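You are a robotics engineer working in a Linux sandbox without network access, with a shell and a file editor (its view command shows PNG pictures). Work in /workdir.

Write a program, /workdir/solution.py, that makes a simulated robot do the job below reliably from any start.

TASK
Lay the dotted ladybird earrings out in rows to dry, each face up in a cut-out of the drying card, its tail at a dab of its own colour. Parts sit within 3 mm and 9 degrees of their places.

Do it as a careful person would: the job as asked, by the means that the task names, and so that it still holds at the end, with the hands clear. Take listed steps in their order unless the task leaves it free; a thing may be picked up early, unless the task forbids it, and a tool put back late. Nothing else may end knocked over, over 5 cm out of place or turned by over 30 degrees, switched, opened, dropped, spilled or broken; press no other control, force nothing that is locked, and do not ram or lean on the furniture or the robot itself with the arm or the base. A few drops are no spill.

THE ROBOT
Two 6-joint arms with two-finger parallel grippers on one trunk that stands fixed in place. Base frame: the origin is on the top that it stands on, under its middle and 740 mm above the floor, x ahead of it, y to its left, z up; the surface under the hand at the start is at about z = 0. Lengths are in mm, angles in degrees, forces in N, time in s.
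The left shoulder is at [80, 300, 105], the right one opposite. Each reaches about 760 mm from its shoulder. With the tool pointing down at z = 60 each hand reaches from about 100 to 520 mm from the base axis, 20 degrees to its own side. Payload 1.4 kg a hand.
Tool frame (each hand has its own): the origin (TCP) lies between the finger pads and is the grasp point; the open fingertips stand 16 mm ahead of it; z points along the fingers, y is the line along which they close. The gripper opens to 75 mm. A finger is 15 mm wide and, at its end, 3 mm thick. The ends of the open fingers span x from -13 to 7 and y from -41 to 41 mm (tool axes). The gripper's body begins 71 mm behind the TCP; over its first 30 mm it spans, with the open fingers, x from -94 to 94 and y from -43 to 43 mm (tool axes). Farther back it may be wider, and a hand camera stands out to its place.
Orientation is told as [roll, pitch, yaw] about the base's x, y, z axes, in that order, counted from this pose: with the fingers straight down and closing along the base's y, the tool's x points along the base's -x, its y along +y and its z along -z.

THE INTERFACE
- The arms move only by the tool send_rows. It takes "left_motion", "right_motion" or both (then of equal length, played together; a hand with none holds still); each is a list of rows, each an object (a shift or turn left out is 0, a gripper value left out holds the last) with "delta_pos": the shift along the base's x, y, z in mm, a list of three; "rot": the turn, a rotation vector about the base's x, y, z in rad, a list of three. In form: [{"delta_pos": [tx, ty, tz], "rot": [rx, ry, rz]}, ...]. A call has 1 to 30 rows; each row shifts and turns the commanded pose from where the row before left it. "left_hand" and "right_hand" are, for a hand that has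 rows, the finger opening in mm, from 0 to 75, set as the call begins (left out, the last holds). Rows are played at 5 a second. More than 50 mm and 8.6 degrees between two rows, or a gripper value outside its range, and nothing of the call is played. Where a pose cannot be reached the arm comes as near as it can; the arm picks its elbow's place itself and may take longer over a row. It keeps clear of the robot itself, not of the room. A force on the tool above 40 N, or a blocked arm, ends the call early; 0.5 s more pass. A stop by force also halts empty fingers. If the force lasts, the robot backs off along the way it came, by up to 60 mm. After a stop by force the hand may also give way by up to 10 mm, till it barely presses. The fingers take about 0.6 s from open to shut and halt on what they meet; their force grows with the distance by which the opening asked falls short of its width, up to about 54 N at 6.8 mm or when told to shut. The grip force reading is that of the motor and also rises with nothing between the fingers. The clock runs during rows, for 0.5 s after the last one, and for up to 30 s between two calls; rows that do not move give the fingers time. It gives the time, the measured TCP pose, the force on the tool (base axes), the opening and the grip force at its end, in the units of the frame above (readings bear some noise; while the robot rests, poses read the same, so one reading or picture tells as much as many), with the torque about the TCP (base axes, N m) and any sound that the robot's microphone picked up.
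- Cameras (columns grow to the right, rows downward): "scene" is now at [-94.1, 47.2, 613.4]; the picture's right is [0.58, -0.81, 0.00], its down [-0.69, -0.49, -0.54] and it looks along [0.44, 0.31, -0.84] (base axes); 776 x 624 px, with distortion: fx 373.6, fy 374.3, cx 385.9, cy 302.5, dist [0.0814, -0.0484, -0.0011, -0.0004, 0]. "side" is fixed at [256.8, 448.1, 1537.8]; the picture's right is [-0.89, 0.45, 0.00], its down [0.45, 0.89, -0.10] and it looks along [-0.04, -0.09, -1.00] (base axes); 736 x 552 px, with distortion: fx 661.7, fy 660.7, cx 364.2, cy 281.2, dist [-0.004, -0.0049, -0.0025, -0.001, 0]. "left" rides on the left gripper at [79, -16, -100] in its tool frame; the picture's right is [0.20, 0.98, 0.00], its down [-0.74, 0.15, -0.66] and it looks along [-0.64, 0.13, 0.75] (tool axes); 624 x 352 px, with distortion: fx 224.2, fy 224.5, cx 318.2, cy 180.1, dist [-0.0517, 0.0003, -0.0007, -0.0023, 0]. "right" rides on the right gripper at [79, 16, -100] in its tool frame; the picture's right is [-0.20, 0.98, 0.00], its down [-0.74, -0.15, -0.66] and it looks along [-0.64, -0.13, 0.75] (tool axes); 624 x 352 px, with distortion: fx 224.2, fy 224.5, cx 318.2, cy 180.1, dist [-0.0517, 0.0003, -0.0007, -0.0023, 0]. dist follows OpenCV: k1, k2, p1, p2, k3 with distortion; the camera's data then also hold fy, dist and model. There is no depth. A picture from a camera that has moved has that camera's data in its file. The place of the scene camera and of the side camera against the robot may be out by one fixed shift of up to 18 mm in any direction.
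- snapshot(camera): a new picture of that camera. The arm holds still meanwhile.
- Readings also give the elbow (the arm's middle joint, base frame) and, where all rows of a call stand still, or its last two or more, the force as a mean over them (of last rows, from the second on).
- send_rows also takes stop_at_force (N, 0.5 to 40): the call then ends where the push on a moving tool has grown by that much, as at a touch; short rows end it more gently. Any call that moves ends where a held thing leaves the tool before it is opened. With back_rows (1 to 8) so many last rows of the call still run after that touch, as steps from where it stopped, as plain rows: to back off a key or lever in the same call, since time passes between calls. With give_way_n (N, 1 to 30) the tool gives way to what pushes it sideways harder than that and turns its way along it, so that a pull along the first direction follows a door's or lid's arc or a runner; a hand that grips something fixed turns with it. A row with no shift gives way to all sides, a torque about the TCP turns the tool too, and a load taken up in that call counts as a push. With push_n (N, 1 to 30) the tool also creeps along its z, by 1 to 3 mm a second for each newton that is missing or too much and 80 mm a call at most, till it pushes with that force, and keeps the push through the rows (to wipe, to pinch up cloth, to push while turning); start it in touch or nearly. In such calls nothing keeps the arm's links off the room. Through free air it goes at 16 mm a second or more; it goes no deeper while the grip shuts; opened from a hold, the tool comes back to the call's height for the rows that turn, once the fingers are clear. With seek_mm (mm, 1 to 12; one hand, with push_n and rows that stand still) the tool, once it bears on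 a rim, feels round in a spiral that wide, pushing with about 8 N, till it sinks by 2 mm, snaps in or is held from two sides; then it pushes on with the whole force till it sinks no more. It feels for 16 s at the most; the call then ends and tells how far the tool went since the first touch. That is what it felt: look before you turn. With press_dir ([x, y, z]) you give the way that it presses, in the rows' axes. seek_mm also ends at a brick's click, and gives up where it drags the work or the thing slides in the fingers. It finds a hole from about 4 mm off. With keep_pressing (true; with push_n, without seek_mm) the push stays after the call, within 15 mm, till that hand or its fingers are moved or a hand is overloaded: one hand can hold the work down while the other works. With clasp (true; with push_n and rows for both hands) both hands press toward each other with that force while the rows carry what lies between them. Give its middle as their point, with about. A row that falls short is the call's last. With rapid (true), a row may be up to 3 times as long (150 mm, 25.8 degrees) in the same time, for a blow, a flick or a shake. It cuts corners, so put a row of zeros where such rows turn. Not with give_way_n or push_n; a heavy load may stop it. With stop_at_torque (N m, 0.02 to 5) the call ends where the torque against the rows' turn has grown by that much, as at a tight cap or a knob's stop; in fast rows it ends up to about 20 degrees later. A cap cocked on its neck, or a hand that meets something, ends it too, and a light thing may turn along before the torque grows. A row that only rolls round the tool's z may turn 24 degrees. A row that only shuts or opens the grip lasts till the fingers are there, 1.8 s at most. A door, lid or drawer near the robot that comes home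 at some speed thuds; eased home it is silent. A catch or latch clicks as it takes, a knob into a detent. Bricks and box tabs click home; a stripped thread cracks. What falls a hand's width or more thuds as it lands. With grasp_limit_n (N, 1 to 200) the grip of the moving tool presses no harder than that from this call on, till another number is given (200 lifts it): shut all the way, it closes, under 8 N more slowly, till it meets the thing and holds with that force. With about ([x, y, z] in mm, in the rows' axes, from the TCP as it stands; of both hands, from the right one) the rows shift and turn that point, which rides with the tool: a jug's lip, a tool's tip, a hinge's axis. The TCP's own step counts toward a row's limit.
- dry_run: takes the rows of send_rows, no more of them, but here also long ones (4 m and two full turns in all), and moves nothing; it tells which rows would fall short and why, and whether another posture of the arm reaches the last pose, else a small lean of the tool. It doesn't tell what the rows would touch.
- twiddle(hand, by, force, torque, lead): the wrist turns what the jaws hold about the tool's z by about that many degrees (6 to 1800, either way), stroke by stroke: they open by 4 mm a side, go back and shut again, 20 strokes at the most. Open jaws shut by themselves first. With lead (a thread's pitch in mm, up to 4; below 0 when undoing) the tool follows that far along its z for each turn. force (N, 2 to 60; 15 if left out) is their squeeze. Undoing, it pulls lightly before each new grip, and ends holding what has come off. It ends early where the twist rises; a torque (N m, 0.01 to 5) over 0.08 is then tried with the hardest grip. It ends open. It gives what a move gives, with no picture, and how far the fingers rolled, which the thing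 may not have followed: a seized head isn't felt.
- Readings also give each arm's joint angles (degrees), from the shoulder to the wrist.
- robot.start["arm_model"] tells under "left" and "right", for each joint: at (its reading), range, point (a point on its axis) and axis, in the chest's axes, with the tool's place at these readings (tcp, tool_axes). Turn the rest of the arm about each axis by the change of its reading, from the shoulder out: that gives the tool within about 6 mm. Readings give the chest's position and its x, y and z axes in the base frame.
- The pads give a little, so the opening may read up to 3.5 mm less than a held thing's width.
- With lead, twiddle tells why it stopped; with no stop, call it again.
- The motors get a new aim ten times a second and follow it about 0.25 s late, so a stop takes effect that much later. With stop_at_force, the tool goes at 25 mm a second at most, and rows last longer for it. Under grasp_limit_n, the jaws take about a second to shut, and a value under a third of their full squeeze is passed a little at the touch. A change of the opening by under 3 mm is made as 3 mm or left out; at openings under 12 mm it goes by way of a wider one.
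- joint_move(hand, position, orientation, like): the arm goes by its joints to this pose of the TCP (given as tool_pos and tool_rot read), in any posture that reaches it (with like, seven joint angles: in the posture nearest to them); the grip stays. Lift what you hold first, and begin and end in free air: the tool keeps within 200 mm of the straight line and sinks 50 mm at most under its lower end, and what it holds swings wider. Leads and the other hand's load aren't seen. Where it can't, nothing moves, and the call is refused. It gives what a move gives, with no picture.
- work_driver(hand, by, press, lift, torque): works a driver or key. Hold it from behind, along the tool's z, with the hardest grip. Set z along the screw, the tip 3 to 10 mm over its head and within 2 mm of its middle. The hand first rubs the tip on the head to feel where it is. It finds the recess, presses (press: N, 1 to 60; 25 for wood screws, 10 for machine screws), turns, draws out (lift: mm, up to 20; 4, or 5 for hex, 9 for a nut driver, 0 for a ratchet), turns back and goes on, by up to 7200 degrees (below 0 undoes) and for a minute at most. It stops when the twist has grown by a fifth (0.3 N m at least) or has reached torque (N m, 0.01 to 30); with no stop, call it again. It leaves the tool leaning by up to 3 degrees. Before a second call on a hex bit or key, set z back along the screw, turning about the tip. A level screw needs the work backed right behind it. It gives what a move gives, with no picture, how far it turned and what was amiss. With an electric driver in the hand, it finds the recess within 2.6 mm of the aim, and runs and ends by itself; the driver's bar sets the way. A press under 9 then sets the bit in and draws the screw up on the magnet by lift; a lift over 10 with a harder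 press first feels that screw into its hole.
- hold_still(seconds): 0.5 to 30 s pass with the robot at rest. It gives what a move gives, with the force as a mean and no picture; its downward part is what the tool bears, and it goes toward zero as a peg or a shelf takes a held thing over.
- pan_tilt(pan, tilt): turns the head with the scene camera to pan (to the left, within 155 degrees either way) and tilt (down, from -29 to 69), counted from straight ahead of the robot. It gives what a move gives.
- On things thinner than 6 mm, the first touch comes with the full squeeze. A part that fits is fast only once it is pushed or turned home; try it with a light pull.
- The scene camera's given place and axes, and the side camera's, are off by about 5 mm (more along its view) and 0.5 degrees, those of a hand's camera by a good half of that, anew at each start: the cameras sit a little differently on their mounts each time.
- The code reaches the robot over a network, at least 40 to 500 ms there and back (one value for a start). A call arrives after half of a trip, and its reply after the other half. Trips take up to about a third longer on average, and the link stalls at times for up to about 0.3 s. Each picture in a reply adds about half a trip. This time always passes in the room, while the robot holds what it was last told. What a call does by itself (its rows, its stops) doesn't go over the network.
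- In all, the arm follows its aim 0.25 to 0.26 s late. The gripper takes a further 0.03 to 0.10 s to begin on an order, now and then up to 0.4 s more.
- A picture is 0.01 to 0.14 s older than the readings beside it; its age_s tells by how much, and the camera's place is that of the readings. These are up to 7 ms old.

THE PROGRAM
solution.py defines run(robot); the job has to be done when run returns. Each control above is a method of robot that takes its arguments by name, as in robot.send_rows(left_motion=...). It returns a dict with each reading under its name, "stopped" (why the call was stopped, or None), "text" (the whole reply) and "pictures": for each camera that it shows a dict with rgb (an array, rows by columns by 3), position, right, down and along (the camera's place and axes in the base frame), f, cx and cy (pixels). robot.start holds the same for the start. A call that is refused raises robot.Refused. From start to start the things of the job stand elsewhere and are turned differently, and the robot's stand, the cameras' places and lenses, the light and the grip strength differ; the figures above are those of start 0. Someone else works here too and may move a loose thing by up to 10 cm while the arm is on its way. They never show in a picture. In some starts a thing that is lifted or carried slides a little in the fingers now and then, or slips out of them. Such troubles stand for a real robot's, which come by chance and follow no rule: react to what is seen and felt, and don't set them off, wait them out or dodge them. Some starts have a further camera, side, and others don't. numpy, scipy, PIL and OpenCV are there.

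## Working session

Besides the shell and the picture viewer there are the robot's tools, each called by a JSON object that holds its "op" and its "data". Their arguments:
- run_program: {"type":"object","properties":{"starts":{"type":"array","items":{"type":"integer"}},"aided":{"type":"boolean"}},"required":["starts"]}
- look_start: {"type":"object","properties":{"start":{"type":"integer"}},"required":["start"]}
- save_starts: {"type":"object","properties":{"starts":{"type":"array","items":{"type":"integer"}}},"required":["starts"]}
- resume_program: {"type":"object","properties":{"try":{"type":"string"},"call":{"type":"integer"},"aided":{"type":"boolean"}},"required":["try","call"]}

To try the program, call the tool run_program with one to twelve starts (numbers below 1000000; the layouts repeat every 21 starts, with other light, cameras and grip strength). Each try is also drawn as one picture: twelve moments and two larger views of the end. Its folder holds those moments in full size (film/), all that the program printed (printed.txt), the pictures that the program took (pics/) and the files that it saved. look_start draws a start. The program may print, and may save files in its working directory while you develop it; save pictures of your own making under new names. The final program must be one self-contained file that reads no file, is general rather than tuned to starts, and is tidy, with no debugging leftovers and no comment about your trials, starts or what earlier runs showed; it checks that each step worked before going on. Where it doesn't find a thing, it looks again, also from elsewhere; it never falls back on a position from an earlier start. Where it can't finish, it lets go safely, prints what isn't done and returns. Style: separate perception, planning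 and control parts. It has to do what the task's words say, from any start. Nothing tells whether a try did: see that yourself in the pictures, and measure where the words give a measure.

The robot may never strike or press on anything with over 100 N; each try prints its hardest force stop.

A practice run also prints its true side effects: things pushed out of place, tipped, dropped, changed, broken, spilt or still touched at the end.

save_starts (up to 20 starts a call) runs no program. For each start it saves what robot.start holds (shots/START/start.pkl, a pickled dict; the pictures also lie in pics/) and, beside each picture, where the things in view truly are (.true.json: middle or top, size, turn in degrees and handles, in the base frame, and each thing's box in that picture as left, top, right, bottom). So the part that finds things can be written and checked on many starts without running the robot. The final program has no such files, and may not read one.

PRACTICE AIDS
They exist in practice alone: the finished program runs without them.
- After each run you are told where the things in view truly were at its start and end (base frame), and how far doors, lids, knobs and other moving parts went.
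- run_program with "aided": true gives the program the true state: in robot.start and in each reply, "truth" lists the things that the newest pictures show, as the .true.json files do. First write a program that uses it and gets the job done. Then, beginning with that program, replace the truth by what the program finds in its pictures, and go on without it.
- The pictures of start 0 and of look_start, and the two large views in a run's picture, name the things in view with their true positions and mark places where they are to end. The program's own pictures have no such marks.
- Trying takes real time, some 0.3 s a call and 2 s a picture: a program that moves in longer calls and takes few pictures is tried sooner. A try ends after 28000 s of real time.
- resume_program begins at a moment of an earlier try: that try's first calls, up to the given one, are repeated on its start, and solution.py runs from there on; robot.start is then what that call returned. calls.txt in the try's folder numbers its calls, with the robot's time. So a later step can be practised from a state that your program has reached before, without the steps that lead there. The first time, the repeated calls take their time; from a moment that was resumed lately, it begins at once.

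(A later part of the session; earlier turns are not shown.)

```bash
cd /workdir; cat src/00_head* src/10_geometry* src/15_hand* src/20_card*
```

```text
"""Lay the ladybird earrings into the cut-outs of the drying card.

Parts: geometry, perception, planning, control and the job that ties them together.
Lengths are in mm and angles in radians unless a name says otherwise.
"""
import re
from contextlib import suppress
from copy import copy
from dataclasses import dataclass

import cv2
import numpy as np
from scipy import ndimage
from scipy.optimize import least_squares
from scipy.spatial.distance import cdist
from scipy.spatial.transform import Rotation

rad = np.radians


# ======================================================================================
# Geometry: poses, cameras and the arm's kinematics
# ======================================================================================

def axis_turn(axis, angle):
    """Rotation matrices about coordinate axis 0, 1 or 2; angle may be an array."""
    angle = np.asarray(angle, float)
    i, j = (axis + 1) % 3, (axis + 2) % 3
    m = np.zeros(angle.shape + (3, 3))
    m[..., axis, axis] = 1.0
    m[..., i, i] = m[..., j, j] = np.cos(angle)
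    m[..., j, i] = np.sin(angle)
    m[..., i, j] = -np.sin(angle)
    return m


def pose(turn=np.eye(3), place=(0.0, 0.0, 0.0)):
    """4x4 poses from rotation matrices and positions (both may be batches)."""
    turn, place = np.asarray(turn, float), np.asarray(place, float)
    m = np.zeros(np.broadcast_shapes(turn.shape[:-2], place.shape[:-1]) + (4, 4))
    m[..., :3, :3], m[..., :3, 3], m[..., 3, 3] = turn, place, 1.0
    return m


def flat_pose(x, y, yaw, z=0.0):
    x, y, yaw, z = np.broadcast_arrays(x, y, yaw, z)
    return pose(axis_turn(2, yaw), np.stack([x, y, z], -1))


def step_pose(step):
    """The pose of a six-vector: shift, then rotation vector."""
    step = np.asarray(step, float)
    return pose(Rotation.from_rotvec(step[..., 3:]).as_matrix(), step[..., :3])


def pose_step(m):
    return np.concatenate([m[..., :3, 3], Rotation.from_matrix(m[..., :3, :3]).as_rotvec()], -1)


def inverse(m):
    turn = np.swapaxes(m[..., :3, :3], -1, -2)
    return pose(turn, -(turn @ m[..., :3, 3:])[..., 0])


def apply(m, points):
    return points @ np.swapaxes(m[..., :3, :3], -1, -2) + m[..., None, :3, 3]


def raised(m, height):
    return pose(place=(0.0, 0.0, height)) @ m


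def yaw_of(m):
    return np.arctan2(m[..., 1, 0], m[..., 0, 0])


def tilt_of(m):
    return np.arccos(np.clip(m[..., 2, 2], -1.0, 1.0))


def wrapped(angle):
    return (angle + np.pi) % (2 * np.pi) - np.pi


def apart(a, b):
    """Level distance between two poses."""
    return np.linalg.norm(a[..., :2, 3] - b[..., :2, 3], axis=-1)


def sight_slope(camera, place):
    """How far the line of sight from a camera's pose to a place runs in x and y for each mm that it falls."""
    way = place - camera[..., :3, 3]
    return way[..., :2] / -way[..., 2:]


def levelled(m, z):
    return flat_pose(m[0, 3], m[1, 3], yaw_of(m), z)


def to_segment(points, a, b):
    way = b - a
    part = np.clip(((points - a) * way).sum(-1) / (way * way).sum(-1), 0, 1)
    return np.linalg.norm(points - a - part[..., None] * way, axis=-1)


def to_box(points, half):
    """Distance from a box round the origin; negative inside it."""
    out = np.abs(points) - half
    return np.linalg.norm(np.maximum(out, 0), axis=-1) + np.minimum(out.max(-1), 0)


def disk(radius):
    size = 2 * max(1, int(round(radius))) + 1
    return cv2.getStructuringElement(cv2.MORPH_ELLIPSE, (size, size))


class Picture:
    """An image with its lens, the camera pose as read, and the best estimate of that pose.

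    neutral is the bare table's colour in it; hidden tells which points of the camera's frame
    lie behind the robot.
    """

    def __init__(self, data):
        self.rgb = np.asarray(data["rgb"], np.float32)
        self.focal = np.array([data["f"], data.get("fy", data["f"])], float)
        self.centre = np.array([data["cx"], data["cy"]], float)
        self.dist = np.array(data.get("dist", np.zeros(5)), float)
        axes = np.array([data["right"], data["down"], data["along"]], float).T
        self.read_pose = pose(Rotation.from_matrix(axes).as_matrix(), data["position"])
        self.pose = self.read_pose
        self.neutral = np.median(self.rgb.reshape(-1, 3), 0)
        self.hidden = lambda points: np.zeros(points.shape[:-1], bool)

    def pixels(self, points):
        """Pixels of points given in the camera's frame; far outside if they are not in front."""
        depth = np.maximum(points[..., 2], 1e-3)
        x, y = points[..., 0] / depth, points[..., 1] / depth
        k1, k2, p1, p2, k3 = self.dist
        r2 = x * x + y * y
        gain = 1 + r2 * (k1 + r2 * (k2 + r2 * k3))
        uv = np.stack([x * gain + 2 * p1 * x * y + p2 * (r2 + 2 * x * x),
                       y * gain + p1 * (r2 + 2 * y * y) + 2 * p2 * x * y], -1)
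        widest = 1.35 * np.linalg.norm(self.centre / self.focal)
        return np.where((r2 < widest ** 2)[..., None], uv * self.focal + self.centre, -1e4)

    def project(self, points):
        return self.pixels(apply(inverse(self.pose), points))

    def inside(self, uv, margin=2):
        size = np.array(self.rgb.shape[1::-1])
        return np.all((uv >= margin) & (uv <= size - 1 - margin), -1)

    def shows(self, points, margin=2):
        """Which points, given in the camera's frame, are in view."""
        clear = self.inside(self.pixels(points), margin)
        clear[clear] = ~self.hidden(points[clear])
        return clear


def sample(image, uv):
    """Bilinear samples of an image at pixels of any array shape."""
    flat = np.asarray(uv, np.float32).reshape(-1, 2)
    layers = image[None] if image.ndim == 2 else np.moveaxis(image, -1, 0)
    values = [ndimage.map_coordinates(layer, flat.T[::-1], order=1, mode="nearest")
              for layer in layers]
    return np.stack(values, -1).reshape(uv.shape[:-1] + image.shape[2:])


class TopView:
    """Pictures laid on a level plane, white-balanced; each cell comes from the one that faces it best."""

    def __init__(self, pictures, middle, half, scale, z):
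        self.scale, self.corner = scale, np.asarray(middle) - half
        rows, columns = np.indices((2 * np.asarray(half)[::-1] / scale).astype(int) + 1)
        self.points = np.dstack([self.corner[0] + scale * columns, self.corner[1] + scale * rows, z + 0 * rows])
        self.rgb = np.ones(rows.shape + (3,), np.float32)
        self.source, facing = np.full(rows.shape, -1), np.zeros(rows.shape)
        for index, picture in enumerate(pictures):
            points = apply(inverse(picture.pose), self.points)
            cosine = points[..., 2] / np.linalg.norm(points, axis=-1)
            better = cosine > facing
            better[better] = picture.shows(points[better])
            self.rgb[better] = sample(picture.rgb, picture.pixels(points[better])) / picture.neutral
            self.source[better], facing[better] = index, cosine[better]
        self.valid = self.source >= 0

    def blurred(self, image, width):
        """The mean over the valid cells within about width mm."""
        weight = self.valid.astype(np.float32).reshape(self.valid.shape + (1,) * (image.ndim - 2))
        total, weight = (cv2.GaussianBlur(np.float32(layers), (0, 0), width / self.scale).reshape(layers.shape)
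                         for layers in (image * weight, weight))
        return total / np.maximum(weight, 1e-3)

    def cells(self, points):
        """Row and column indices of the cells nearest to these points."""
        at = np.rint((np.asarray(points)[..., :2] - self.corner) / self.scale).astype(int)
        return tuple(np.clip(at[..., 1 - k], 0, size - 1) for k, size in enumerate(self.valid.shape))


TOOL_DOWN = np.diag([-1.0, 1.0, -1.0])
WRIST_TO_TCP = np.array([44.3, 0.0, 166.2])
TIP_DEPTH = 16.0
TIP = np.array([0.0, 0.0, TIP_DEPTH])


class Kinematics:
    """One arm. Its joints: azimuth, shoulder, elbow, wrist pitch, wrist lean, tool roll."""

    SHOULDER, UPPER, FORE, BEND, WRIST = 20.0, 264.0, 252.24, np.arctan2(60.0, 245.0), 74.0

    def __init__(self, start, hand):
        model = start["arm_model"][hand]
        self.base = np.array(model["point"][0][:2] + [round(start["chest position"][2])], float)
        limits = rad(np.array(model["range"], float)[[0, 1, 3, 4, 5, 6]])
        limits[0] = np.sort(limits[0] * np.sign(model["axis"][0][2]))
        limits[4] -= np.pi / 2
        self.low, self.high = limits.T

    def frames(self, q):
        """Poses of upper arm, forearm, wrist link and tool for joint angles q (may be a batch)."""
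        q = np.asarray(q, float)

        def link(turn, length=0.0, offset=0.0):
            return pose(turn, (offset, 0.0, length))

        upper = (pose(axis_turn(2, q[..., 0]), self.base)
                 @ link(axis_turn(1, q[..., 1]), offset=self.SHOULDER))
        fore = upper @ link(axis_turn(1, q[..., 2] - self.BEND), self.UPPER)
        wrist = fore @ link(axis_turn(1, q[..., 3] + self.BEND), self.FORE)
        tool = (wrist @ link(axis_turn(0, q[..., 4]) @ axis_turn(2, q[..., 5]), self.WRIST)
                @ pose(place=WRIST_TO_TCP))
        return upper, fore, wrist, tool

    def tool(self, q):
        return self.frames(q)[3]

    def stance(self, q):
        """Postures as azimuth, the wrist's reach, the fingertips' height, pitch, lean and roll."""
        tool = self.tool(q)
        wrist = tool[..., :3, 3] - tool[..., :3, :3] @ WRIST_TO_TCP - self.base
        return np.stack([q[..., 0], np.hypot(wrist[..., 0], wrist[..., 1]), (tool @ np.r_[TIP, 1])[..., 2],
                         q[..., 1:4].sum(-1), q[..., 4], q[..., 5]], -1)

    def posture(self, stance):
        """Joint angles for stances, elbow up; NaN where one is out of reach."""
        azimuth, reach, height, pitch, lean, roll = np.moveaxis(stance, -1, 0)
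        drop = (axis_turn(1, pitch) @ axis_turn(0, lean) @ axis_turn(2, roll) @ (WRIST_TO_TCP + TIP))[..., 2]
        out = reach - self.SHOULDER - self.WRIST * np.sin(pitch)
        up = height - drop - self.base[2] - self.WRIST * np.cos(pitch)
        cosine = (out ** 2 + up ** 2 - self.UPPER ** 2 - self.FORE ** 2) / (2 * self.UPPER * self.FORE)
        bend = np.arccos(np.where(np.abs(cosine) <= 1, cosine, np.nan))
        shoulder = np.arctan2(out, up) - np.arctan2(self.FORE * np.sin(bend),
                                                    self.UPPER + self.FORE * np.cos(bend))
        elbow = bend + self.BEND
        return np.stack([azimuth, shoulder, elbow, pitch - shoulder - elbow, lean, roll], -1)

    def joints(self, tool):
        """Joint angles for tool poses."""
        wrist = tool[..., :3, 3] - tool[..., :3, :3] @ WRIST_TO_TCP - self.base
        azimuth = np.arctan2(wrist[..., 1], wrist[..., 0])
        m = axis_turn(2, -azimuth) @ tool[..., :3, :3]
        return self.posture(np.stack([
            azimuth, np.hypot(wrist[..., 0], wrist[..., 1]), (tool @ np.r_[TIP, 1])[..., 2],
            np.arctan2(m[..., 0, 2], m[..., 2, 2]) % (2 * np.pi), -np.arcsin(np.clip(m[..., 1, 2], -1, 1)),
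            np.arctan2(m[..., 1, 0], m[..., 1, 1])], -1))

    def slack(self, q):
        """The least angle to a joint's end or to a stretched elbow; negative if out of reach."""
        room = np.minimum(q - self.low, self.high - q).min(-1)
        return np.nan_to_num(np.minimum(room, q[..., 2] - self.BEND - rad(12)), nan=-1.0)


# The robot's own bulk. Capsules are (one end, other end, radius), spheres (x, y, z, radius).

MAST = (np.array([-10.0, 0.0, 0.0]), np.array([-150.0, 0.0, 560.0]), 38.0)
MAST_FOOT = (np.array([-28.0, 0.0, 44.0]), np.array([0.0, 0.0, 38.0]), 53.0)
PLATE_HALF = np.array([36.0, 101.0])
STAND = (np.array([0.0, -68.0, 43.0]), np.array([0.0, 68.0, 43.0]), 45.0)      # from the middle of the plate
UPPER_ARM = (np.array([8.0, 0.0, 33.0]), np.array([-44.0, 0.0, 254.0]), 42.0)   # in its own frame
SHOULDER_RADIUS = 47.0
WRIST_SPHERES = np.array([(-65.0, 0, 74, 36), (0, 0, 0, 38), (0, 0, 40, 35)])
FINGERTIP_SPHERES = 8          # so many of the hand's spheres, the first, may rest on the table
FORE_SPHERES = np.array([(-8.0, 0, 0, 55), (-50, 0, 15, 48), (-35, 0, 85, 40), (-22, 0, 145, 38), (-10, 0, 200, 36)])


def hand_spheres(opening, lens):
    """Spheres that fill the hand, in the tool frame; lens is the camera's place there."""
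    inner = opening / 2
    wide = max(inner + 30, 45)
    fingers = [(x, side * (inner + out), z, radius)
               for xs, out, z, radius in (((-4, 4), 1.7, 13.5, 2.5), ((-12, 2), 2.5, 2, 4),
                                          ((-22, 2), 4, -12, 6), ((-42, 0), 13, -43, 11))
               for x in xs for side in (-1, 1)]
    slab = [(x, y, -72, 16) for x in (-82, -44, -6) for y in np.linspace(16 - wide, wide - 16, 4)]
    corners = [(-89, y, -55, 5) for y in (-36, 0, 36)]
    motor = [(-44, 0, z, 32) for z in (-105, -135, -170)]
    camera = [(lens[0] + 5, 1.2 * lens[1], lens[2] - 14, 18), (25, lens[1] / 2, -115, 10), (52, lens[1], -112, 10)]
    return np.array(fingers + corners + slab + motor + camera, float)


def arm_capsules(kinematics, q):
    """Capsules that enclose an arm at these joint angles."""
    upper, fore, wrist, tool = kinematics.frames(q)
    shoulder, elbow, lens = upper[:3, 3], fore[:3, 3], apply(tool, np.array([[85.0, 0, -110]]))[0]
    knuckle = apply(fore, FORE_SPHERES[1:2, :3])[0]
    palm, motor = apply(tool, np.array([[-40.0, 0, -68], -WRIST_TO_TCP]))
    return [(kinematics.base * (1, 1, 0), shoulder, SHOULDER_RADIUS), (shoulder, (shoulder + elbow) / 2, 36.0),
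            ((shoulder + 2 * elbow) / 3, elbow, 55.0), (elbow, knuckle, 55.0), (knuckle, wrist[:3, 3], 42.0),
            (wrist[:3, 3], motor, 42.0), (motor, apply(wrist, WRIST_SPHERES[:1, :3])[0], 42.0),
            (motor, palm, 65.0), (palm, tool[:3, 3], 42.0), (palm, lens, 35.0)]


# ======================================================================================
# Perception: the hand in its own camera
# ======================================================================================
# Cross-sections of a finger in the tool frame: z, far x, near x, thickness.

FINGER = np.array([(-48.0, -34.0, 6.2, 22.5), (-12.0, -27.8, 6.4, 7.3), (TIP_DEPTH, -6.4, 5.85, 2.6)])
FINGER_GAP = 0.35


def finger_section(z):
    return [np.interp(z, FINGER[:, 0], column) for column in FINGER.T[1:]]


def hand_cover(mount, opening, margin=1.0):
    """A test of which points, given in the camera's frame, the hand hides."""
    eye, x = mount[:3, 3], np.linspace(7.0, -35.0, 15)

    def hidden(points):
        way = apply(mount, points) - eye
        part = (x - eye[0]) / np.minimum(way[..., :1], -1e-3)
        y, z = np.abs(eye[1] + part * way[..., 1:2]), eye[2] + part * way[..., 2:]
        far, _, thickness = finger_section(z)
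        depth = y - opening / 2 - FINGER_GAP
        finger = (z < TIP_DEPTH + margin) & (x > far - margin) & (depth > -margin) & (depth < thickness + margin)
        body = (z < FINGER[0, 0] + 2) & (y < 65)
        return ((finger | body) & (part < 1)).any(-1)

    return hidden


def finger_outline(opening):
    """Points on the outline of the wide-open fingers, and the way out of the finger at each."""
    z = np.arange(-11.0, 15.1, 1.5)
    far, near, thickness = finger_section(z)
    points, ways = [], []
    for side in (-1, 1):
        inner = side * (opening / 2 + FINGER_GAP)
        points += [np.c_[far, np.full(len(z), inner), z], np.c_[near, inner + side * thickness, z],
                   np.tile((near[-1], inner + side * thickness[-1] / 2, TIP_DEPTH), (4, 1))]
        ways += [np.tile((0, -side, 0), (len(z), 1)), np.tile((0, side, 0), (len(z), 1)),
                 np.tile((0.7, 0, 0.7), (4, 1))]
    return np.vstack(points), np.vstack(ways)


def find_fingertips(pictures, mount, opening):
    """The middle between the fingertips in the camera's frame, from pictures of unlike backgrounds."""
    image = cv2.GaussianBlur(np.percentile([p.rgb.mean(-1) for p in pictures], 75, 0), (0, 0), 0.6)
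    points, ways = finger_outline(opening)
    seen = inverse(mount)
    shifts = np.stack(np.meshgrid(*[np.arange(-6.0, 6.1)] * 3), -1).reshape(-1, 3)
    best = np.zeros(3)
    for step, width in ((1.2, 1.2), (0.3, 0.6), (0.08, 0.6)):
        trials = best + step * shifts
        outer, inner = (sample(image, pictures[0].pixels(apply(seen, points + way) + trials[:, None]))
                        for way in (width * ways, -width * ways))
        best = trials[(outer - inner).sum(1).argmax()]
    return apply(seen, TIP[None])[0] + best


# ======================================================================================
# Perception: the card
# ======================================================================================
# Card frame: origin in the middle of its top face, x from the dabs toward the hooks, z up.

COLOURS = ("red", "yellow", "green", "white")
CARD_HALF = np.array([85.0, 155.0])
CARD_TOP = 10.3
SLOT_DEPTH = 2.25
SLOT_TAILS = np.array([(x, 36.0 * (3.5 - i), 0.0) for x in (25.0, -53.0) for i in range(8)])
SLOT_WIDE, SLOT_NARROW = (24.0, 10.05), (46.0, 7.05)     # where each part ends, its half width
DABS = SLOT_TAILS + (-7.3, 0.0, 0.5)


def card_edges():
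    """Points on the card's edges, their normals toward the top face, and their slot (or -1)."""
    rows = []
    (step, wide), (end, narrow) = SLOT_WIDE, SLOT_NARROW
    for slot, (x, y, _) in enumerate(SLOT_TAILS):
        for side in (-1, 1):
            for part in (0.12, 0.37, 0.63, 0.88):
                rows.append((x + step * part, y + side * wide, 0, side, slot))
                rows.append((x + step + (end - step) * part, y + side * narrow, 0, side, slot))
            for part in (0.25, 0.7):
                rows.append((x, y + side * part * wide, -1, 0, slot))
                rows.append((x + end, y + side * part * narrow, 1, 0, slot))
    for side in (-1, 1):
        rows += [(side * CARD_HALF[0], y, -side, 0, -1) for y in np.linspace(-149, 149, 50)]
        rows += [(x, side * CARD_HALF[1], 0, -side, -1) for x in np.linspace(-79, 79, 28)]
    rows = np.array(rows, float)
    zeros = np.zeros(len(rows))
    return np.c_[rows[:, :2], zeros], np.c_[rows[:, 2:4], zeros], rows[:, 4].astype(int)


EDGE_POINTS, EDGE_NORMALS, EDGE_SLOTS = card_edges()


def warmth(rgb):
    """Red over blue, from -1 to 1: high on the card, whatever its shade."""
    return (rgb[..., 0] - rgb[..., 2]) / (rgb[..., 0] + rgb[..., 2] + 12.0)


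@dataclass
class CardFit:
    seen: np.ndarray          # the card's pose in the camera's frame
    share: float              # share of the edge points in view that were found
    count: int


def find_edges(picture, image, seen, reach, keep):
    """The strongest rise within reach pixels across each of the kept edge points."""
    points, normals = EDGE_POINTS[keep], EDGE_NORMALS[keep]
    at = picture.pixels(apply(seen, points))
    along = picture.pixels(apply(seen, points + np.cross(normals, (0, 0, 0.5)))) - at
    across = np.c_[along[:, 1], -along[:, 0]] / (np.linalg.norm(along, axis=1)[:, None] + 1e-9)
    outward = ((picture.pixels(apply(seen, points + 0.5 * normals)) - at) * across).sum(1)
    across *= np.sign(outward)[:, None]
    steps = np.arange(-reach - 1, reach + 1.01, 0.25)
    profile = sample(image, at[:, None] + steps[None, :, None] * across[:, None])
    rise = profile[:, 8:] - profile[:, :-8]
    best = rise.argmax(1)
    rows, peak = np.arange(len(best)), np.clip(best, 2, rise.shape[1] - 3)
    before, top, after = (rise[rows, peak + k] for k in (-2, 0, 2))
    shift = steps[peak + 4] + 0.25 * (before - after) / np.minimum(before - 2 * top + after, -1e-6)
    found = (best == peak) & (top > 3 + 0.12 * np.abs(profile).max(1)) & (np.abs(shift) < reach)
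    return points[found], (at + shift[:, None] * across)[found], across[found]


def fit_card(picture, seen, reaches=(6, 4, 2.5, 2)):
    """Refine the card's pose in the camera's frame on its edges; None if too few are found."""
    image = cv2.GaussianBlur(picture.rgb[..., 0] - picture.rgb[..., 2], (0, 0), 0.6)
    prior = np.diag([1 / 8.0] * 3 + [1 / rad(3)] * 3)
    for reach in reaches:
        points = apply(seen, EDGE_POINTS)
        keep = picture.shows(points, reach + 2)
        if keep.sum() < 40:
            return None
        points, edge, across = find_edges(picture, image, seen, reach, keep)
        if len(points) < 30:
            return None
        weights = np.ones(len(points))
        for _ in range(5):
            trials = seen @ step_pose(np.vstack([np.zeros(6), np.diag([1e-2] * 3 + [1e-4] * 3)]))
            errors = ((picture.pixels(apply(trials, points)) - edge) * across).sum(-1)
            jacobian = ((errors[1:] - errors[0]).T / ([1e-2] * 3 + [1e-4] * 3))
            weights = 1 / (1 + (errors[0] / (reach / 6)) ** 2)
            weight = (jacobian.T * weights) @ jacobian
            seen = seen @ step_pose(-np.linalg.solve(weight + prior ** 2, (jacobian.T * weights) @ errors[0]))
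    count = int((np.abs(errors[0]) < 0.7).sum())
    return CardFit(seen, count / keep.sum(), count)


def card_template(scale, size):
    """What the card adds to card_clues, as weights; the middle of the image is its middle."""
    x, y = (np.indices((size, size))[::-1] - (size - 1) / 2) * scale

    def box(x0, x1, y0, half):
        return (x > x0) & (x < x1) & (np.abs(y - y0) < half)

    face = box(-CARD_HALF[0], CARD_HALF[0], 0, CARD_HALF[1])
    border = box(-CARD_HALF[0] - 12, CARD_HALF[0] + 12, 0, CARD_HALF[1] + 12) & ~face
    slots, dabs = np.zeros_like(face), np.zeros_like(face)
    for (tail, middle, _), dab in zip(SLOT_TAILS, DABS):
        for end, half in (SLOT_WIDE, SLOT_NARROW):
            slots |= box(tail, tail + end, middle, half)
        dabs |= np.hypot(x - dab[0], y - dab[1]) < 5
    top = face & ~slots & ~dabs
    return np.dstack([0.4 * top - 1.0 * border, 0.4 * top - 1.0 * slots, 3.0 * dabs - 0.1 * top]).astype(np.float32)


def card_clues(top):
    """Per cell of a top view: how brown it is, how much lighter than its surroundings, how dab-like."""
    view, valid, scale = 128 * top.rgb, top.valid, top.scale
    brown = np.clip((warmth(view) - 0.12) / 0.15, 0, 1) * (view[..., 1] > view[..., 2])
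    light = np.log(view[..., 0] + 8)
    lighter = np.clip((light - cv2.GaussianBlur(light, (0, 0), 14 / scale)) / 0.25, -1, 1)
    hue = view / (view.sum(-1, keepdims=True) + 24)
    card_hue = np.median(hue[brown > 0.9], 0) if (brown > 0.9).any() else hue.mean((0, 1))
    odd = np.clip(np.linalg.norm(hue - card_hue, axis=-1) / 0.15, 0, 1) * (view.max(-1) > 50)
    among_brown = np.clip(2 * cv2.GaussianBlur(brown, (0, 0), 12 / scale) - 0.5, 0, 1)
    return (np.dstack([brown, lighter * among_brown, odd * among_brown]) * valid[..., None]).astype(np.float32)


def search_card(pictures, middle, half, yaws):
    """The card's pose that best explains the pictures, within half of middle and among yaws."""
    scale, size = 2.5, 153
    clues = card_clues(TopView(pictures, middle, np.asarray(half) + scale * (size - 1) / 2, scale, CARD_TOP))
    template, best = card_template(scale, size), (-np.inf, None)
    for yaw in yaws:
        turn = cv2.getRotationMatrix2D(((size - 1) / 2,) * 2, -np.degrees(yaw), 1.0)
        scores = cv2.matchTemplate(clues, cv2.warpAffine(template, turn, (size, size)), cv2.TM_CCORR)
        _, score, _, at = cv2.minMaxLoc(scores)
        if score > best[0]:
            best = (score, flat_pose(*(np.asarray(middle) - half + scale * np.array(at)), yaw, CARD_TOP))
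    return best[1]


DAB_TINTS = np.array([(0.1, -1.0, -1.0), (0.32, 0.36, -0.6), (-0.75, 0.1, -0.77), (0.38, 0.62, 0.93)])


def read_dabs(picture, seen):
    """Each dab's index in COLOURS, judged against the card beside it; -1 where it can't be told."""
    ring = 2.2 * axis_turn(2, np.arange(6) * np.pi / 3)[:, :, 0]
    offsets = np.vstack([ring, [(0, 0, 0), (0, 12, 0), (0, -12, 0), (-9, 0, 0)]])
    points = apply(seen, (DABS[:, None] + offsets).reshape(-1, 3))
    clear = picture.shows(points)
    colours = sample(picture.rgb, picture.pixels(points)).reshape(len(DABS), -1, 3)
    tint = np.log((np.median(colours[:, :7], 1) + 4) / (np.median(colours[:, 7:], 1) + 4))
    misses = np.linalg.norm(tint[:, None] - DAB_TINTS, axis=-1)
    sure = clear.reshape(len(DABS), -1).all(1) & (misses.min(1) < 0.65 * np.linalg.norm(tint, axis=1))
    return np.where(sure, misses.argmin(1), -1)


def dab_votes(picture, seen, dabs):
    """How many dabs show the colour known for them, less twice those that show another."""
    read = read_dabs(picture, seen)
    both = (read >= 0) & (dabs >= 0)
    return int((read == dabs)[both].sum() - 2 * (read != dabs)[both].sum())


def settle_card(picture, seen, dabs):
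    """Fit the card from a rough pose that may be out by whole cut-outs."""
    reaches = (10, 8, 6, 4, 2.5, 2)
    first = fit_card(picture, seen, reaches)
    if first is None:
        return None
    shifts = [(78.0 * row, 36.0 * column, 0.0) for row in (-1, 0, 1) for column in range(-4, 5)]
    poses = [first.seen @ pose(place=shift) for shift in sorted(shifts, key=np.linalg.norm)]
    poses.sort(key=lambda m: -dab_votes(picture, m, dabs))
    fits = [fit for fit in (fit_card(picture, m, reaches[2:]) for m in poses[:4]) if fit]
    return max(fits, default=None,
               key=lambda fit: fit.share + 0.02 * dab_votes(picture, fit.seen, dabs))
```

```bash
cd /workdir; cat src/30_earring* src/35_room* src/40_model*
```

```text
# ======================================================================================
# Perception: the earrings
# ======================================================================================
# Earring frame: origin in the middle of the body's underside, x toward the hook, z up.

DOME_MIDDLE, DOME_HALF = np.array([0.0, 0.0, 4.5]), np.array([10.2, 8.3, 5.0])
RIM_HALF = np.array([11.0, 9.0])
MARKS = ((-5.7, 2.95, 1.3, 1.3), (-1.47, 5.15, 1.3, 1.25), (3.1, 3.55, 1.3, 1.3),   # x, |y| and half axes:
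         (8.4, 0.0, 2.0, 3.9), (-3.0, 0.0, 9.0, 0.3))                               # dots, head and seam
HOOK_CORNERS = np.array([(11.1, 2.5), (15.0, 5.0), (29.2, 4.9), (32.05, 2.1)])
HOOK_HEIGHT = 0.6


def dome_points(step=0.9, blur=0.55):
    """Points on the dome, and how much paint, rather than black, shows round each."""
    x, y = np.meshgrid(np.arange(-12, 12.01, 0.1), np.arange(-9.9, 9.91, 0.1))
    black = np.any([np.hypot((x - mx) / a, (np.abs(y) - my) / b) < 1 for mx, my, a, b in MARKS], 0)
    paint = ndimage.gaussian_filter(1.0 - black, 10 * blur)
    x, y, paint = (grid[::round(10 * step), ::round(10 * step)] for grid in (x, y, paint))
    out = np.hypot(x / DOME_HALF[0], y / DOME_HALF[1])
    inside = out < 0.95
    return np.c_[x[inside], y[inside], DOME_MIDDLE[2] + DOME_HALF[2] * np.sqrt(1 - out[inside] ** 2)], paint[inside]


def hook_points():
    """Points along the wire loop."""
    corners = HOOK_CORNERS
    parts = ((0, (0.5,)), (1, np.linspace(0.05, 0.95, 8)), (2, (0.3, 0.7)))
    half = [corners[i] + part * (corners[i + 1] - corners[i]) for i, along in parts for part in along]
    half += [corners[3] * (1, part) for part in (0.25, 0.75)]
    return np.array([(x, side * y, HOOK_HEIGHT) for x, y in half for side in (-1, 1)])


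DOME, DOME_PAINT = dome_points()
HOOK = hook_points()
RIM = np.array([(*RIM_HALF * (np.cos(angle), np.sin(angle)), 3.6) for angle in np.arange(32) * np.pi / 16])
PAINT_CHANNELS = np.float32([(1.0, -0.3, -0.3), (0.5, 0.5, -0.5), (-0.3, 1.0, -0.3), (0.3, 0.35, 0.35)])
PAINT_HUES = np.float32([(0.67, 0.17, 0.16), (0.5, 0.4, 0.1), (0.27, 0.53, 0.2), (0.33, 0.33, 0.34)])
GOLD_HUE = np.float32([0.45, 0.32, 0.23])


def hue_of(rgb):
    return (rgb + 0.02) / (rgb + 0.02).sum(-1, keepdims=True)


def behind_dome(points, eye, size=0.98):
    """Whether the dome stands between the eye and these points (earring frame)."""
    start, way = (points - DOME_MIDDLE) / DOME_HALF, (eye[..., None, :] - points) / DOME_HALF
    nearest = np.maximum(-(start * way).sum(-1) / (way * way).sum(-1), 0)
    return np.linalg.norm(start + nearest[..., None] * way, axis=-1) < size


def with_domes(picture, poses):
    """The picture, with what lies behind earrings at these poses counted as hidden."""
    frames = [inverse(m) @ picture.pose for m in poses]
    covered = copy(picture)
    covered.hidden = lambda points: np.any(
        [picture.hidden(points)] + [behind_dome(apply(m, points), m[:3, 3], 1.2) for m in frames], 0)
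    return covered


@dataclass
class EarringFit:
    seen: np.ndarray          # the earring's pose in the camera's frame
    colour: int               # the colour that its paint comes nearest to
    pattern: float            # how well dots, seam and head match, up to 1
    score: float              # the same with what outline and hook add

    @property
    def sound(self):
        """Whether this is an earring, seen from its face."""
        return self.pattern > 0.45 and self.score > 0.92


class EarringView:
    """The part of a picture round an earring of some colour, as evidence for its parts."""

    ZOOM = 3
    WEIGHTS = (1.0, 0.4, 0.5)
    STEPS = np.r_[[0.1] * 3, [0.005] * 3]

    def __init__(self, picture, seen, colour):
        self.picture = picture
        middle = apply(seen, DOME_MIDDLE[None])
        self.scale = self.ZOOM * picture.focal[0] / middle[0, 2]
        reach = int(55 * self.scale / self.ZOOM)
        at = np.clip(picture.pixels(middle)[0], 0, np.array(picture.rgb.shape[1::-1]) - 1).astype(int)
        self.corner = np.maximum(at - reach, 0)
        crop = picture.rgb[self.corner[1]:at[1] + reach, self.corner[0]:at[0] + reach] / np.float32(picture.neutral)
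        rgb = np.maximum(cv2.resize(crop, None, fx=self.ZOOM, fy=self.ZOOM, interpolation=cv2.INTER_CUBIC), 0)
        self.marks = np.maximum(self.blurred(rgb @ PAINT_CHANNELS[colour], 0.3), 0) + 0.01
        hue = hue_of(self.blurred(rgb, 0.4))
        to_paint, to_gold = (np.linalg.norm(hue - other, axis=-1) for other in (PAINT_HUES[colour], GOLD_HUE))
        self.paint = 2 * to_gold / (to_paint + to_gold)
        light = np.log(self.blurred(rgb, 0.25) + 0.12)
        wire = np.tanh(np.maximum(self.ridges(light[..., 0] - light[..., 2], 1.5) / 0.2,
                                  self.ridges(light[..., 0], 1.2) / 0.4))
        self.wire, self.wide_wire = 1.3 * self.blurred(wire, 0.4), 1.9 * self.blurred(wire, 0.9)

    def blurred(self, image, width):
        return cv2.GaussianBlur(image, (0, 0), width * self.scale)

    def ridges(self, image, radius):
        return cv2.morphologyEx(image, cv2.MORPH_TOPHAT, disk(radius * self.scale))

    def visible(self, seen):
        """The points of dome, rim and hook that show at this pose, and the dome's pattern at its points."""
        eye = inverse(seen)[:3, 3]
        normals = (DOME - DOME_MIDDLE) / DOME_HALF ** 2
        facing = normals @ eye / np.linalg.norm(normals, axis=1) / np.linalg.norm(eye)
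        shown = self.picture.shows(apply(seen, np.vstack([DOME, RIM, HOOK])))
        dome, rim, hook = np.split(shown, np.cumsum([len(DOME), len(RIM)]))
        dome &= facing > 0.2
        hook &= ~behind_dome(HOOK + (0, 0, 0.4), eye, 1.05)
        rim &= ~behind_dome(RIM, eye, 1.05)
        return DOME[dome], RIM[rim], HOOK[hook], DOME_PAINT[dome], facing[dome]

    def evidence(self, seen, steps, visible, rough=False):
        """How clearly pattern, outline and hook show at the poses that these small steps lead to."""
        dome, rim, hook, paint, facing = visible
        if len(dome) < 40 or len(rim) < 4:
            return np.zeros((len(steps), 3))
        trials = seen @ step_pose(np.vstack([np.zeros(6), np.diag(self.STEPS)]))
        uv = (self.picture.pixels(apply(trials, np.vstack([dome, rim, hook]))) - self.corner + 0.5) * self.ZOOM - 0.5
        uv = np.float32(uv[0] + np.tensordot(steps / self.STEPS, uv[1:] - uv[0], 1))
        on_dome, on_rim, on_hook = np.split(uv, np.cumsum([len(dome), len(rim)]), 1)

        def look_up(image, at):
            return cv2.remap(image, np.ascontiguousarray(at), None, cv2.INTER_LINEAR, borderMode=cv2.BORDER_REPLICATE)

        x, y, z = (dome / DOME_HALF).T
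        weights = np.sqrt(facing / facing.sum())
        shading = np.linalg.qr(weights[:, None] * np.c_[np.ones(len(x)), x, y, z, x * x, x * y])[0]
        marks = look_up(self.marks, on_dome)
        marks = weights * np.log(np.vstack([paint, marks / marks.mean(1, keepdims=True)]) + 0.5)
        marks -= marks @ shading @ shading.T
        pattern = marks[1:] @ marks[0] / np.sqrt((marks[0] @ marks[0]) * ((marks[1:] ** 2).sum(1) + 0.03 ** 2))
        inner = facing * (paint > 0.9)
        outline = look_up(self.paint, on_dome) @ inner / inner.sum() - look_up(self.paint, on_rim).mean(1)
        wire = look_up(self.wide_wire if rough else self.wire, on_hook).sum(1) if len(hook) else np.zeros(len(steps))
        return np.c_[pattern, outline, wire / max(len(hook), 14)]

    def search(self, seen, reach, yaws):
        """The best poses, with unlike yaws, among shifts up to reach in the earring's own plane."""
        shifts = np.arange(-reach, reach + 0.1, 1.0)
        steps = np.array([(x, y, 0, 0, 0, 0) for x in shifts for y in shifts if np.hypot(x, y) < reach + 1])
        found = []
        for yaw in yaws:
            turned = seen @ flat_pose(0, 0, yaw)
            scores = self.evidence(turned, steps, self.visible(turned), True) @ self.WEIGHTS
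            found.append((scores.max(), yaw, turned @ step_pose(steps[scores.argmax()])))
        best = []
        for _, yaw, m in sorted(found, key=lambda entry: -entry[0]):
            if all(abs(wrapped(yaw - other)) > rad(20) for other, _ in best):
                best.append((yaw, m))
        return [m for _, m in best[:2]]

    def refine(self, seen, spread):
        """Climb to the best pose; spread says how freely each of its six numbers may change."""
        rng, spread = np.random.default_rng(0), np.asarray(spread, float)
        visible, mean = self.visible(seen), np.zeros(6)
        cover = np.diag(np.minimum(spread, [0.8] * 3 + [rad(3)] * 3) ** 2)
        for _ in range(10):
            steps = rng.multivariate_normal(mean, cover, 200)
            scores = self.evidence(seen @ step_pose(mean), steps - mean, visible) @ self.WEIGHTS
            scores -= 0.004 * ((steps / np.maximum(spread, 1e-6)) ** 2).sum(1)
            best = steps[np.argsort(-scores)[:30]]
            cover = (best - mean).T @ (best - mean) / len(best)
            mean = best.mean(0)
        return self.judge(seen @ step_pose(mean))

    def judge(self, seen):
        visible = self.visible(seen)
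        evidence = self.evidence(seen, np.zeros((1, 6)), visible)[0]
        points = visible[0] if len(visible[0]) else DOME
        rgb = np.median(sample(self.picture.rgb, self.picture.pixels(apply(seen, points))), 0)
        colour = np.linalg.norm(hue_of(rgb / self.picture.neutral) - PAINT_HUES, axis=1).argmin()
        return EarringFit(seen, int(colour), evidence[0], evidence @ self.WEIGHTS)


def fit_lying(picture, guess, colour, reach=5, yaws=rad(np.arange(0, 360, 6))):
    """Fit an earring that lies flat and face up near guess, a level pose.

    None if none shows there, or if the place is seen too nearly edge on.
    """
    seen = inverse(picture.pose) @ guess
    eye = inverse(seen)[:3, 3]
    if eye[2] < 0.37 * np.linalg.norm(eye) or not picture.inside(picture.pixels(apply(seen, DOME_MIDDLE[None])), 8)[0]:
        return None
    view = EarringView(picture, seen, colour)
    fits = [view.refine(start, (5, 5, 0, 0, 0, rad(20))) for start in view.search(seen, reach, yaws)]
    return max((fit for fit in fits if fit.sound and fit.colour == colour),
               key=lambda fit: fit.score, default=None)


# ======================================================================================
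# Perception: the table and what stands on it
# ======================================================================================

TABLE_MIDDLE, TABLE_HALF = np.array([300.0, 0.0]), np.array([420.0, 930.0])


def robot_cover(camera, capsules, bases, margin=14.0):
    """A test of which points, given in the frame of a camera at this pose, the robot hides."""
    spheres = [(centre, radius) for a, b, radius in capsules
               for centre in apply(inverse(camera), np.linspace(a, b, int(np.linalg.norm(b - a) / radius) + 2))]

    def hidden(points):
        rays = points / np.linalg.norm(points, axis=-1, keepdims=True)
        places = apply(camera, points)
        behind = np.zeros(points.shape[:-1], bool)
        for centre, radius in spheres:
            if centre @ centre > (2 * radius + margin) ** 2:
                behind |= rays @ centre > np.sqrt(centre @ centre - (radius + margin) ** 2)
        for base in bases:
            behind |= to_box(places[..., :2] - base[:2], PLATE_HALF) < margin
        return behind

    return hidden


def table_colour(picture, card=None):
    """The colour of the bare table in a picture, beside the card if that is known; None if none shows."""
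    points = np.mgrid[0:440:10, -800:800:10, 0:1].reshape(3, -1).T.astype(float)
    if card is not None:
        points = points[to_box(apply(inverse(card), points)[:, :2], CARD_HALF) > 15]
    seen = apply(inverse(picture.pose), points)
    seen = seen[picture.shows(seen)]
    seen = seen[np.argsort(np.linalg.norm(seen, axis=1))[:max(400, len(seen) // 2)]]
    return np.median(sample(picture.rgb, picture.pixels(seen)), 0) if len(seen) > 30 else None


def paints(rgb):
    """How much white-balanced colours look red, yellow and green; about 1 for a match."""
    red, green, blue = np.moveaxis(rgb, -1, 0)
    excess = np.stack([(red - 1.45 * np.maximum(green, blue)) / 0.35, (np.minimum(red, 1.25 * green) - 2 * blue) / 0.3,
                       (green - np.maximum(red, blue)) / 0.3], -1)
    return np.clip(excess / (rgb.max(-1, keepdims=True) + 0.15), 0, 1.3)


def find_spots(top):
    """Places in a top view that look like an earring's body, with their colours, the clearest first."""
    radius = round(19 / top.scale)
    ring = disk(radius) - np.pad(disk(radius - 1), 1)
    ground = ndimage.percentile_filter(top.blurred(top.rgb[..., 1], 2.0), 88, footprint=ring)
    coloured = paints(top.rgb)
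    strengths = np.dstack([top.blurred(coloured, 4.5) - 1.3 * top.blurred(coloured, 18.0),
                           2.5 * (top.blurred(top.rgb.min(-1), 3.5) / np.maximum(ground, 0.5) - 1)])
    strength = np.where(ndimage.binary_erosion(top.valid, disk(4 / top.scale)), strengths.max(-1), 0)
    peaks = (strength == cv2.dilate(strength, disk(14 / top.scale))) & (strength > 0.24)
    order = np.argsort(-strength[peaks])
    return list(zip(top.points[peaks][order], strengths[peaks].argmax(-1)[order]))


def lies_on_table(top, place):
    """Whether bare table surrounds this place."""
    ring = top.cells(place + 21 * axis_turn(2, np.arange(24) * np.pi / 12)[:, :, 0])
    rgb = top.rgb[ring][top.valid[ring]]
    level = rgb.mean(-1) + 1e-3
    plain = (np.abs(rgb / level[:, None] - 1).max(-1) < 0.14) & (level > 0.55) & (level < 1.4)
    return len(rgb) > 6 and plain.mean() > 0.65


class Room:
    """How far points are from all that may stand up from the table, as the scene camera saw it.

    Whatever isn't bare table is taken to rise as high as it can without hiding bare table behind it.
    Overhangs can't be told from one viewpoint, so the far upper part of the room counts as wall.
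    """

    CELL, HEIGHT = 8.0, 720.0
    OVERHANG = np.array([470.0, 350.0])

    def __init__(self, top, eye, card, spots):
        self.walls = [self.find_wall(top, side) for side in (-1, 1)]
        self.top, self.taken = top, self.find_taken(top, card, spots)
        self.corner = np.r_[top.corner, 0.0]
        axes = [np.arange(low, low + size, self.CELL)
                for low, size in zip(self.corner, np.r_[2 * TABLE_HALF, self.HEIGHT])]
        points = np.stack(np.meshgrid(*axes, indexing="ij"), -1)
        shadows = eye + (points - eye) * (eye[2] / np.maximum(eye[2] - points[..., 2:], 1.0))
        rows, columns = top.cells(shadows)
        backed = self.taken[rows, columns] | (np.abs(shadows[..., :2] - TABLE_MIDDLE) > TABLE_HALF).any(-1)
        solid = np.logical_and.accumulate(backed, -1)
        self.distances = self.CELL * (ndimage.distance_transform_edt(~solid) - ndimage.distance_transform_edt(solid)
                                      + solid - 0.5)

    @staticmethod
    def find_wall(top, side):
        """How far to this side a straight edge runs along the whole table."""
        light = np.log(top.blurred(top.rgb.mean(-1), 2.5) + 0.04)
        usable = ndimage.binary_erosion(top.valid, iterations=3) & (top.points[..., 0] < 620)
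        drop = np.where(usable, side * (np.roll(light, 1, 0) - np.roll(light, -1, 0)), 0)
        drop = ndimage.maximum_filter1d(drop, 3, 0)
        y = side * top.points[:, 0, 1]
        edge = ((drop > 0.06).sum(1) > np.maximum(0.6 * usable.sum(1), 150 / top.scale)) & (y > 380)
        return y[edge].min() + top.scale if edge.any() else np.inf

    def find_taken(self, top, card, spots):
        """The cells of the top view that are cut off from the bare table round the card."""
        light = np.log(top.blurred(top.rgb, 2.0) + 0.08)
        slopes = np.hypot(*np.gradient(light, top.scale, axis=(0, 1))).max(-1)
        seam = ndimage.maximum_filter(top.source, 5) != ndimage.minimum_filter(top.source, 5)
        level = top.rgb.mean(-1)
        marks = top.valid & ((slopes > 0.03) & ~seam | (np.ptp(light, axis=-1) > 0.35) | (level < 0.45))
        from_card = to_box(apply(inverse(card), top.points)[..., :2], CARD_HALF)
        marks &= from_card > 20
        for place in spots:
            marks &= np.linalg.norm(top.points[..., :2] - place[:2], axis=-1) > 22
        parts, count = ndimage.label(cv2.dilate(marks.astype(np.uint8), disk(4 / top.scale)))
        large = [max(r.stop - r.start, c.stop - c.start) * top.scale > 55 for r, c in ndimage.find_objects(parts)]
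        marks &= np.r_[False, large][parts]
        x, y = top.points[..., 0], top.points[..., 1]
        marks |= ~top.valid & (x > 260)
        within = (y > -self.walls[0]) & (y < self.walls[1]) & (x > -40)
        gap = disk(18 / top.scale)
        parts, _ = ndimage.label(within & (cv2.dilate(marks.astype(np.uint8), gap) == 0))
        free = np.isin(parts, parts[(from_card < 0) & (parts > 0)])
        return (cv2.dilate(free.astype(np.uint8), gap) == 0) & within

    def clearance(self, points):
        at = (points - self.corner) / self.CELL
        return ndimage.map_coordinates(self.distances, np.moveaxis(at, -1, 0), order=1, mode="nearest")

    def wall_clearance(self, points):
        before = self.OVERHANG - points[..., ::2]
        return np.min([self.walls[1] - points[..., 1], self.walls[0] + points[..., 1],
                       np.linalg.norm(np.maximum(before, 0), axis=-1) + np.minimum(before.max(-1), 0)], 0)

    def is_table(self, points):
        return ~self.taken[self.top.cells(points)] & (self.wall_clearance(points) > 10) & (points[..., 0] > -90)


# ======================================================================================
# Perception: where the hands and the cameras truly are
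# ======================================================================================

def read_tool(reading, hand):
    turn = Rotation.from_euler("xyz", reading[hand + "_tool_rot"], degrees=True).as_matrix()
    return pose(turn @ TOOL_DOWN, reading[hand + "_tool_pos"])


class HeadModel:
    """The scene camera's pose, corrected for its seat and height so that its pictures agree."""

    SPREAD = np.r_[5, 5, 8, rad([0.5] * 3), 10]
    VIEW_NOISE = np.r_[1.0, 1.0, 1.5, rad([0.3, 0.3, 0.15])]

    def __init__(self):
        self.numbers = np.zeros(7)

    def camera(self, read_pose):
        return raised(read_pose @ step_pose(self.numbers[:6]), self.numbers[6])

    def calibrate(self, views):
        """Fit the numbers to views of the card, each (the camera's pose as read, the card as seen)."""
        read, seen = (np.array(part) for part in zip(*views))
        first = levelled(read[0] @ seen[0], CARD_TOP)

        def residuals(x):
            self.numbers = self.SPREAD * x[:7]
            misses = pose_step(inverse(first @ flat_pose(*x[7:])) @ self.camera(read) @ seen)
            return np.r_[x[:7], (misses / self.VIEW_NOISE).ravel()]

        residuals(least_squares(residuals, np.zeros(10), loss="soft_l1", f_scale=2.0, max_nfev=30).x)


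class ArmModel:
    """The true poses of one hand and its camera, from the joints as read and as commanded.

    Its numbers: the joints' zero offsets, their wind-up under the motors' pull, their sag
    under the hand's weight, the place and lean of the stand, and the camera's seat.
    "True" means true to the table as the scene camera shows it.
    """

    OFFSET, WIND_UP, SAG, STAND, SEAT = np.split(np.arange(28), [6, 12, 17, 22])
    USUAL = np.r_[np.zeros(6), 0.45, 0.075, 0.09, 0.16, 0.12, 0.11,
                  rad([0.0015, 0.0011, 0.0057, 0.0057, 0.0057]), np.zeros(11)]
    SPREAD = np.r_[rad([2, 1, 1, 3, 3, 3]), 0.15, 0.04, 0.04, 0.06, 0.06, 0.06,
                   rad([0.001, 0.001, 0.003, 0.003, 0.003]), 14, 14, 3, rad([0.7, 0.7]),
                   [2.5] * 3, rad([0.25] * 3)]
    VIEW_NOISE = np.r_[[0.5] * 3, rad([0.1] * 3)]
    HAND_MIDDLE = np.array([-40.0, 0.0, -100.0])

    def __init__(self, start, hand):
        self.kinematics = Kinematics(start, hand)
        self.read_mount = inverse(read_tool(start, hand)) @ Picture(start["pictures"][hand]).read_pose
        self.adopt(self.USUAL)

    def adopt(self, numbers):
        self.numbers = numbers
        self.mount = self.read_mount @ step_pose(numbers[self.SEAT])
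        foot = pose(place=self.kinematics.base * (1, 1, 0))
        self.stand = foot @ step_pose(np.r_[numbers[self.STAND], 0]) @ inverse(foot)

    def links(self, read, command):
        """The joints' angles behind their springs."""
        return read - self.numbers[self.WIND_UP] * (command - read)

    def levers(self, links):
        """The lever of the hand's weight about each joint but the first."""
        upper, fore, wrist, tool = self.kinematics.frames(links)
        middle = apply(tool, self.HAND_MIDDLE[None])[..., 0, :]
        centre = apply(tool, -WRIST_TO_TCP[None])[..., 0, :]
        axes = [(frame[..., :3, 3], frame[..., :3, 1]) for frame in (upper, fore, wrist)]
        axes += [(centre, wrist[..., :3, 0]), (centre, tool[..., :3, 2])]
        return np.stack([np.cross(middle - point, axis)[..., 2] for point, axis in axes], -1)

    def true_joints(self, links):
        joints = links + self.numbers[self.OFFSET]
        joints[..., 1:] += self.numbers[self.SAG] * self.levers(links)
        return joints

    def tool(self, links):
        return self.stand @ self.kinematics.tool(self.true_joints(links))

    def solve(self, tool):
        """The links' angles for true tool poses."""
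        wanted = self.kinematics.joints(inverse(self.stand) @ tool)
        links = wanted - self.numbers[self.OFFSET]
        for _ in range(2):
            links = links + wanted - self.true_joints(links)
        return links

    def calibrate(self, views, card, fingertips=None):
        """Fit the numbers to views of the card, each (read, command, the card as seen), and to the
        fingertips as seen; returns the root mean square miss of each view, in noise units."""
        read, command, seen = (np.array(part) for part in zip(*views))

        def misses():
            told = card @ inverse(self.mount @ seen)
            return pose_step(inverse(self.tool(self.links(read, command))) @ told) / self.VIEW_NOISE

        def residuals(x):
            self.adopt(self.USUAL + self.SPREAD * x)
            tips = [] if fingertips is None else (apply(self.mount, fingertips[None])[0] - TIP) / 0.25
            return np.r_[x, tips, misses().ravel()]

        residuals(least_squares(residuals, (self.numbers - self.USUAL) / self.SPREAD,
                                loss="soft_l1", f_scale=2.0, max_nfev=20, ftol=1e-3).x)
        return np.sqrt(np.mean(misses() ** 2, 1))
```

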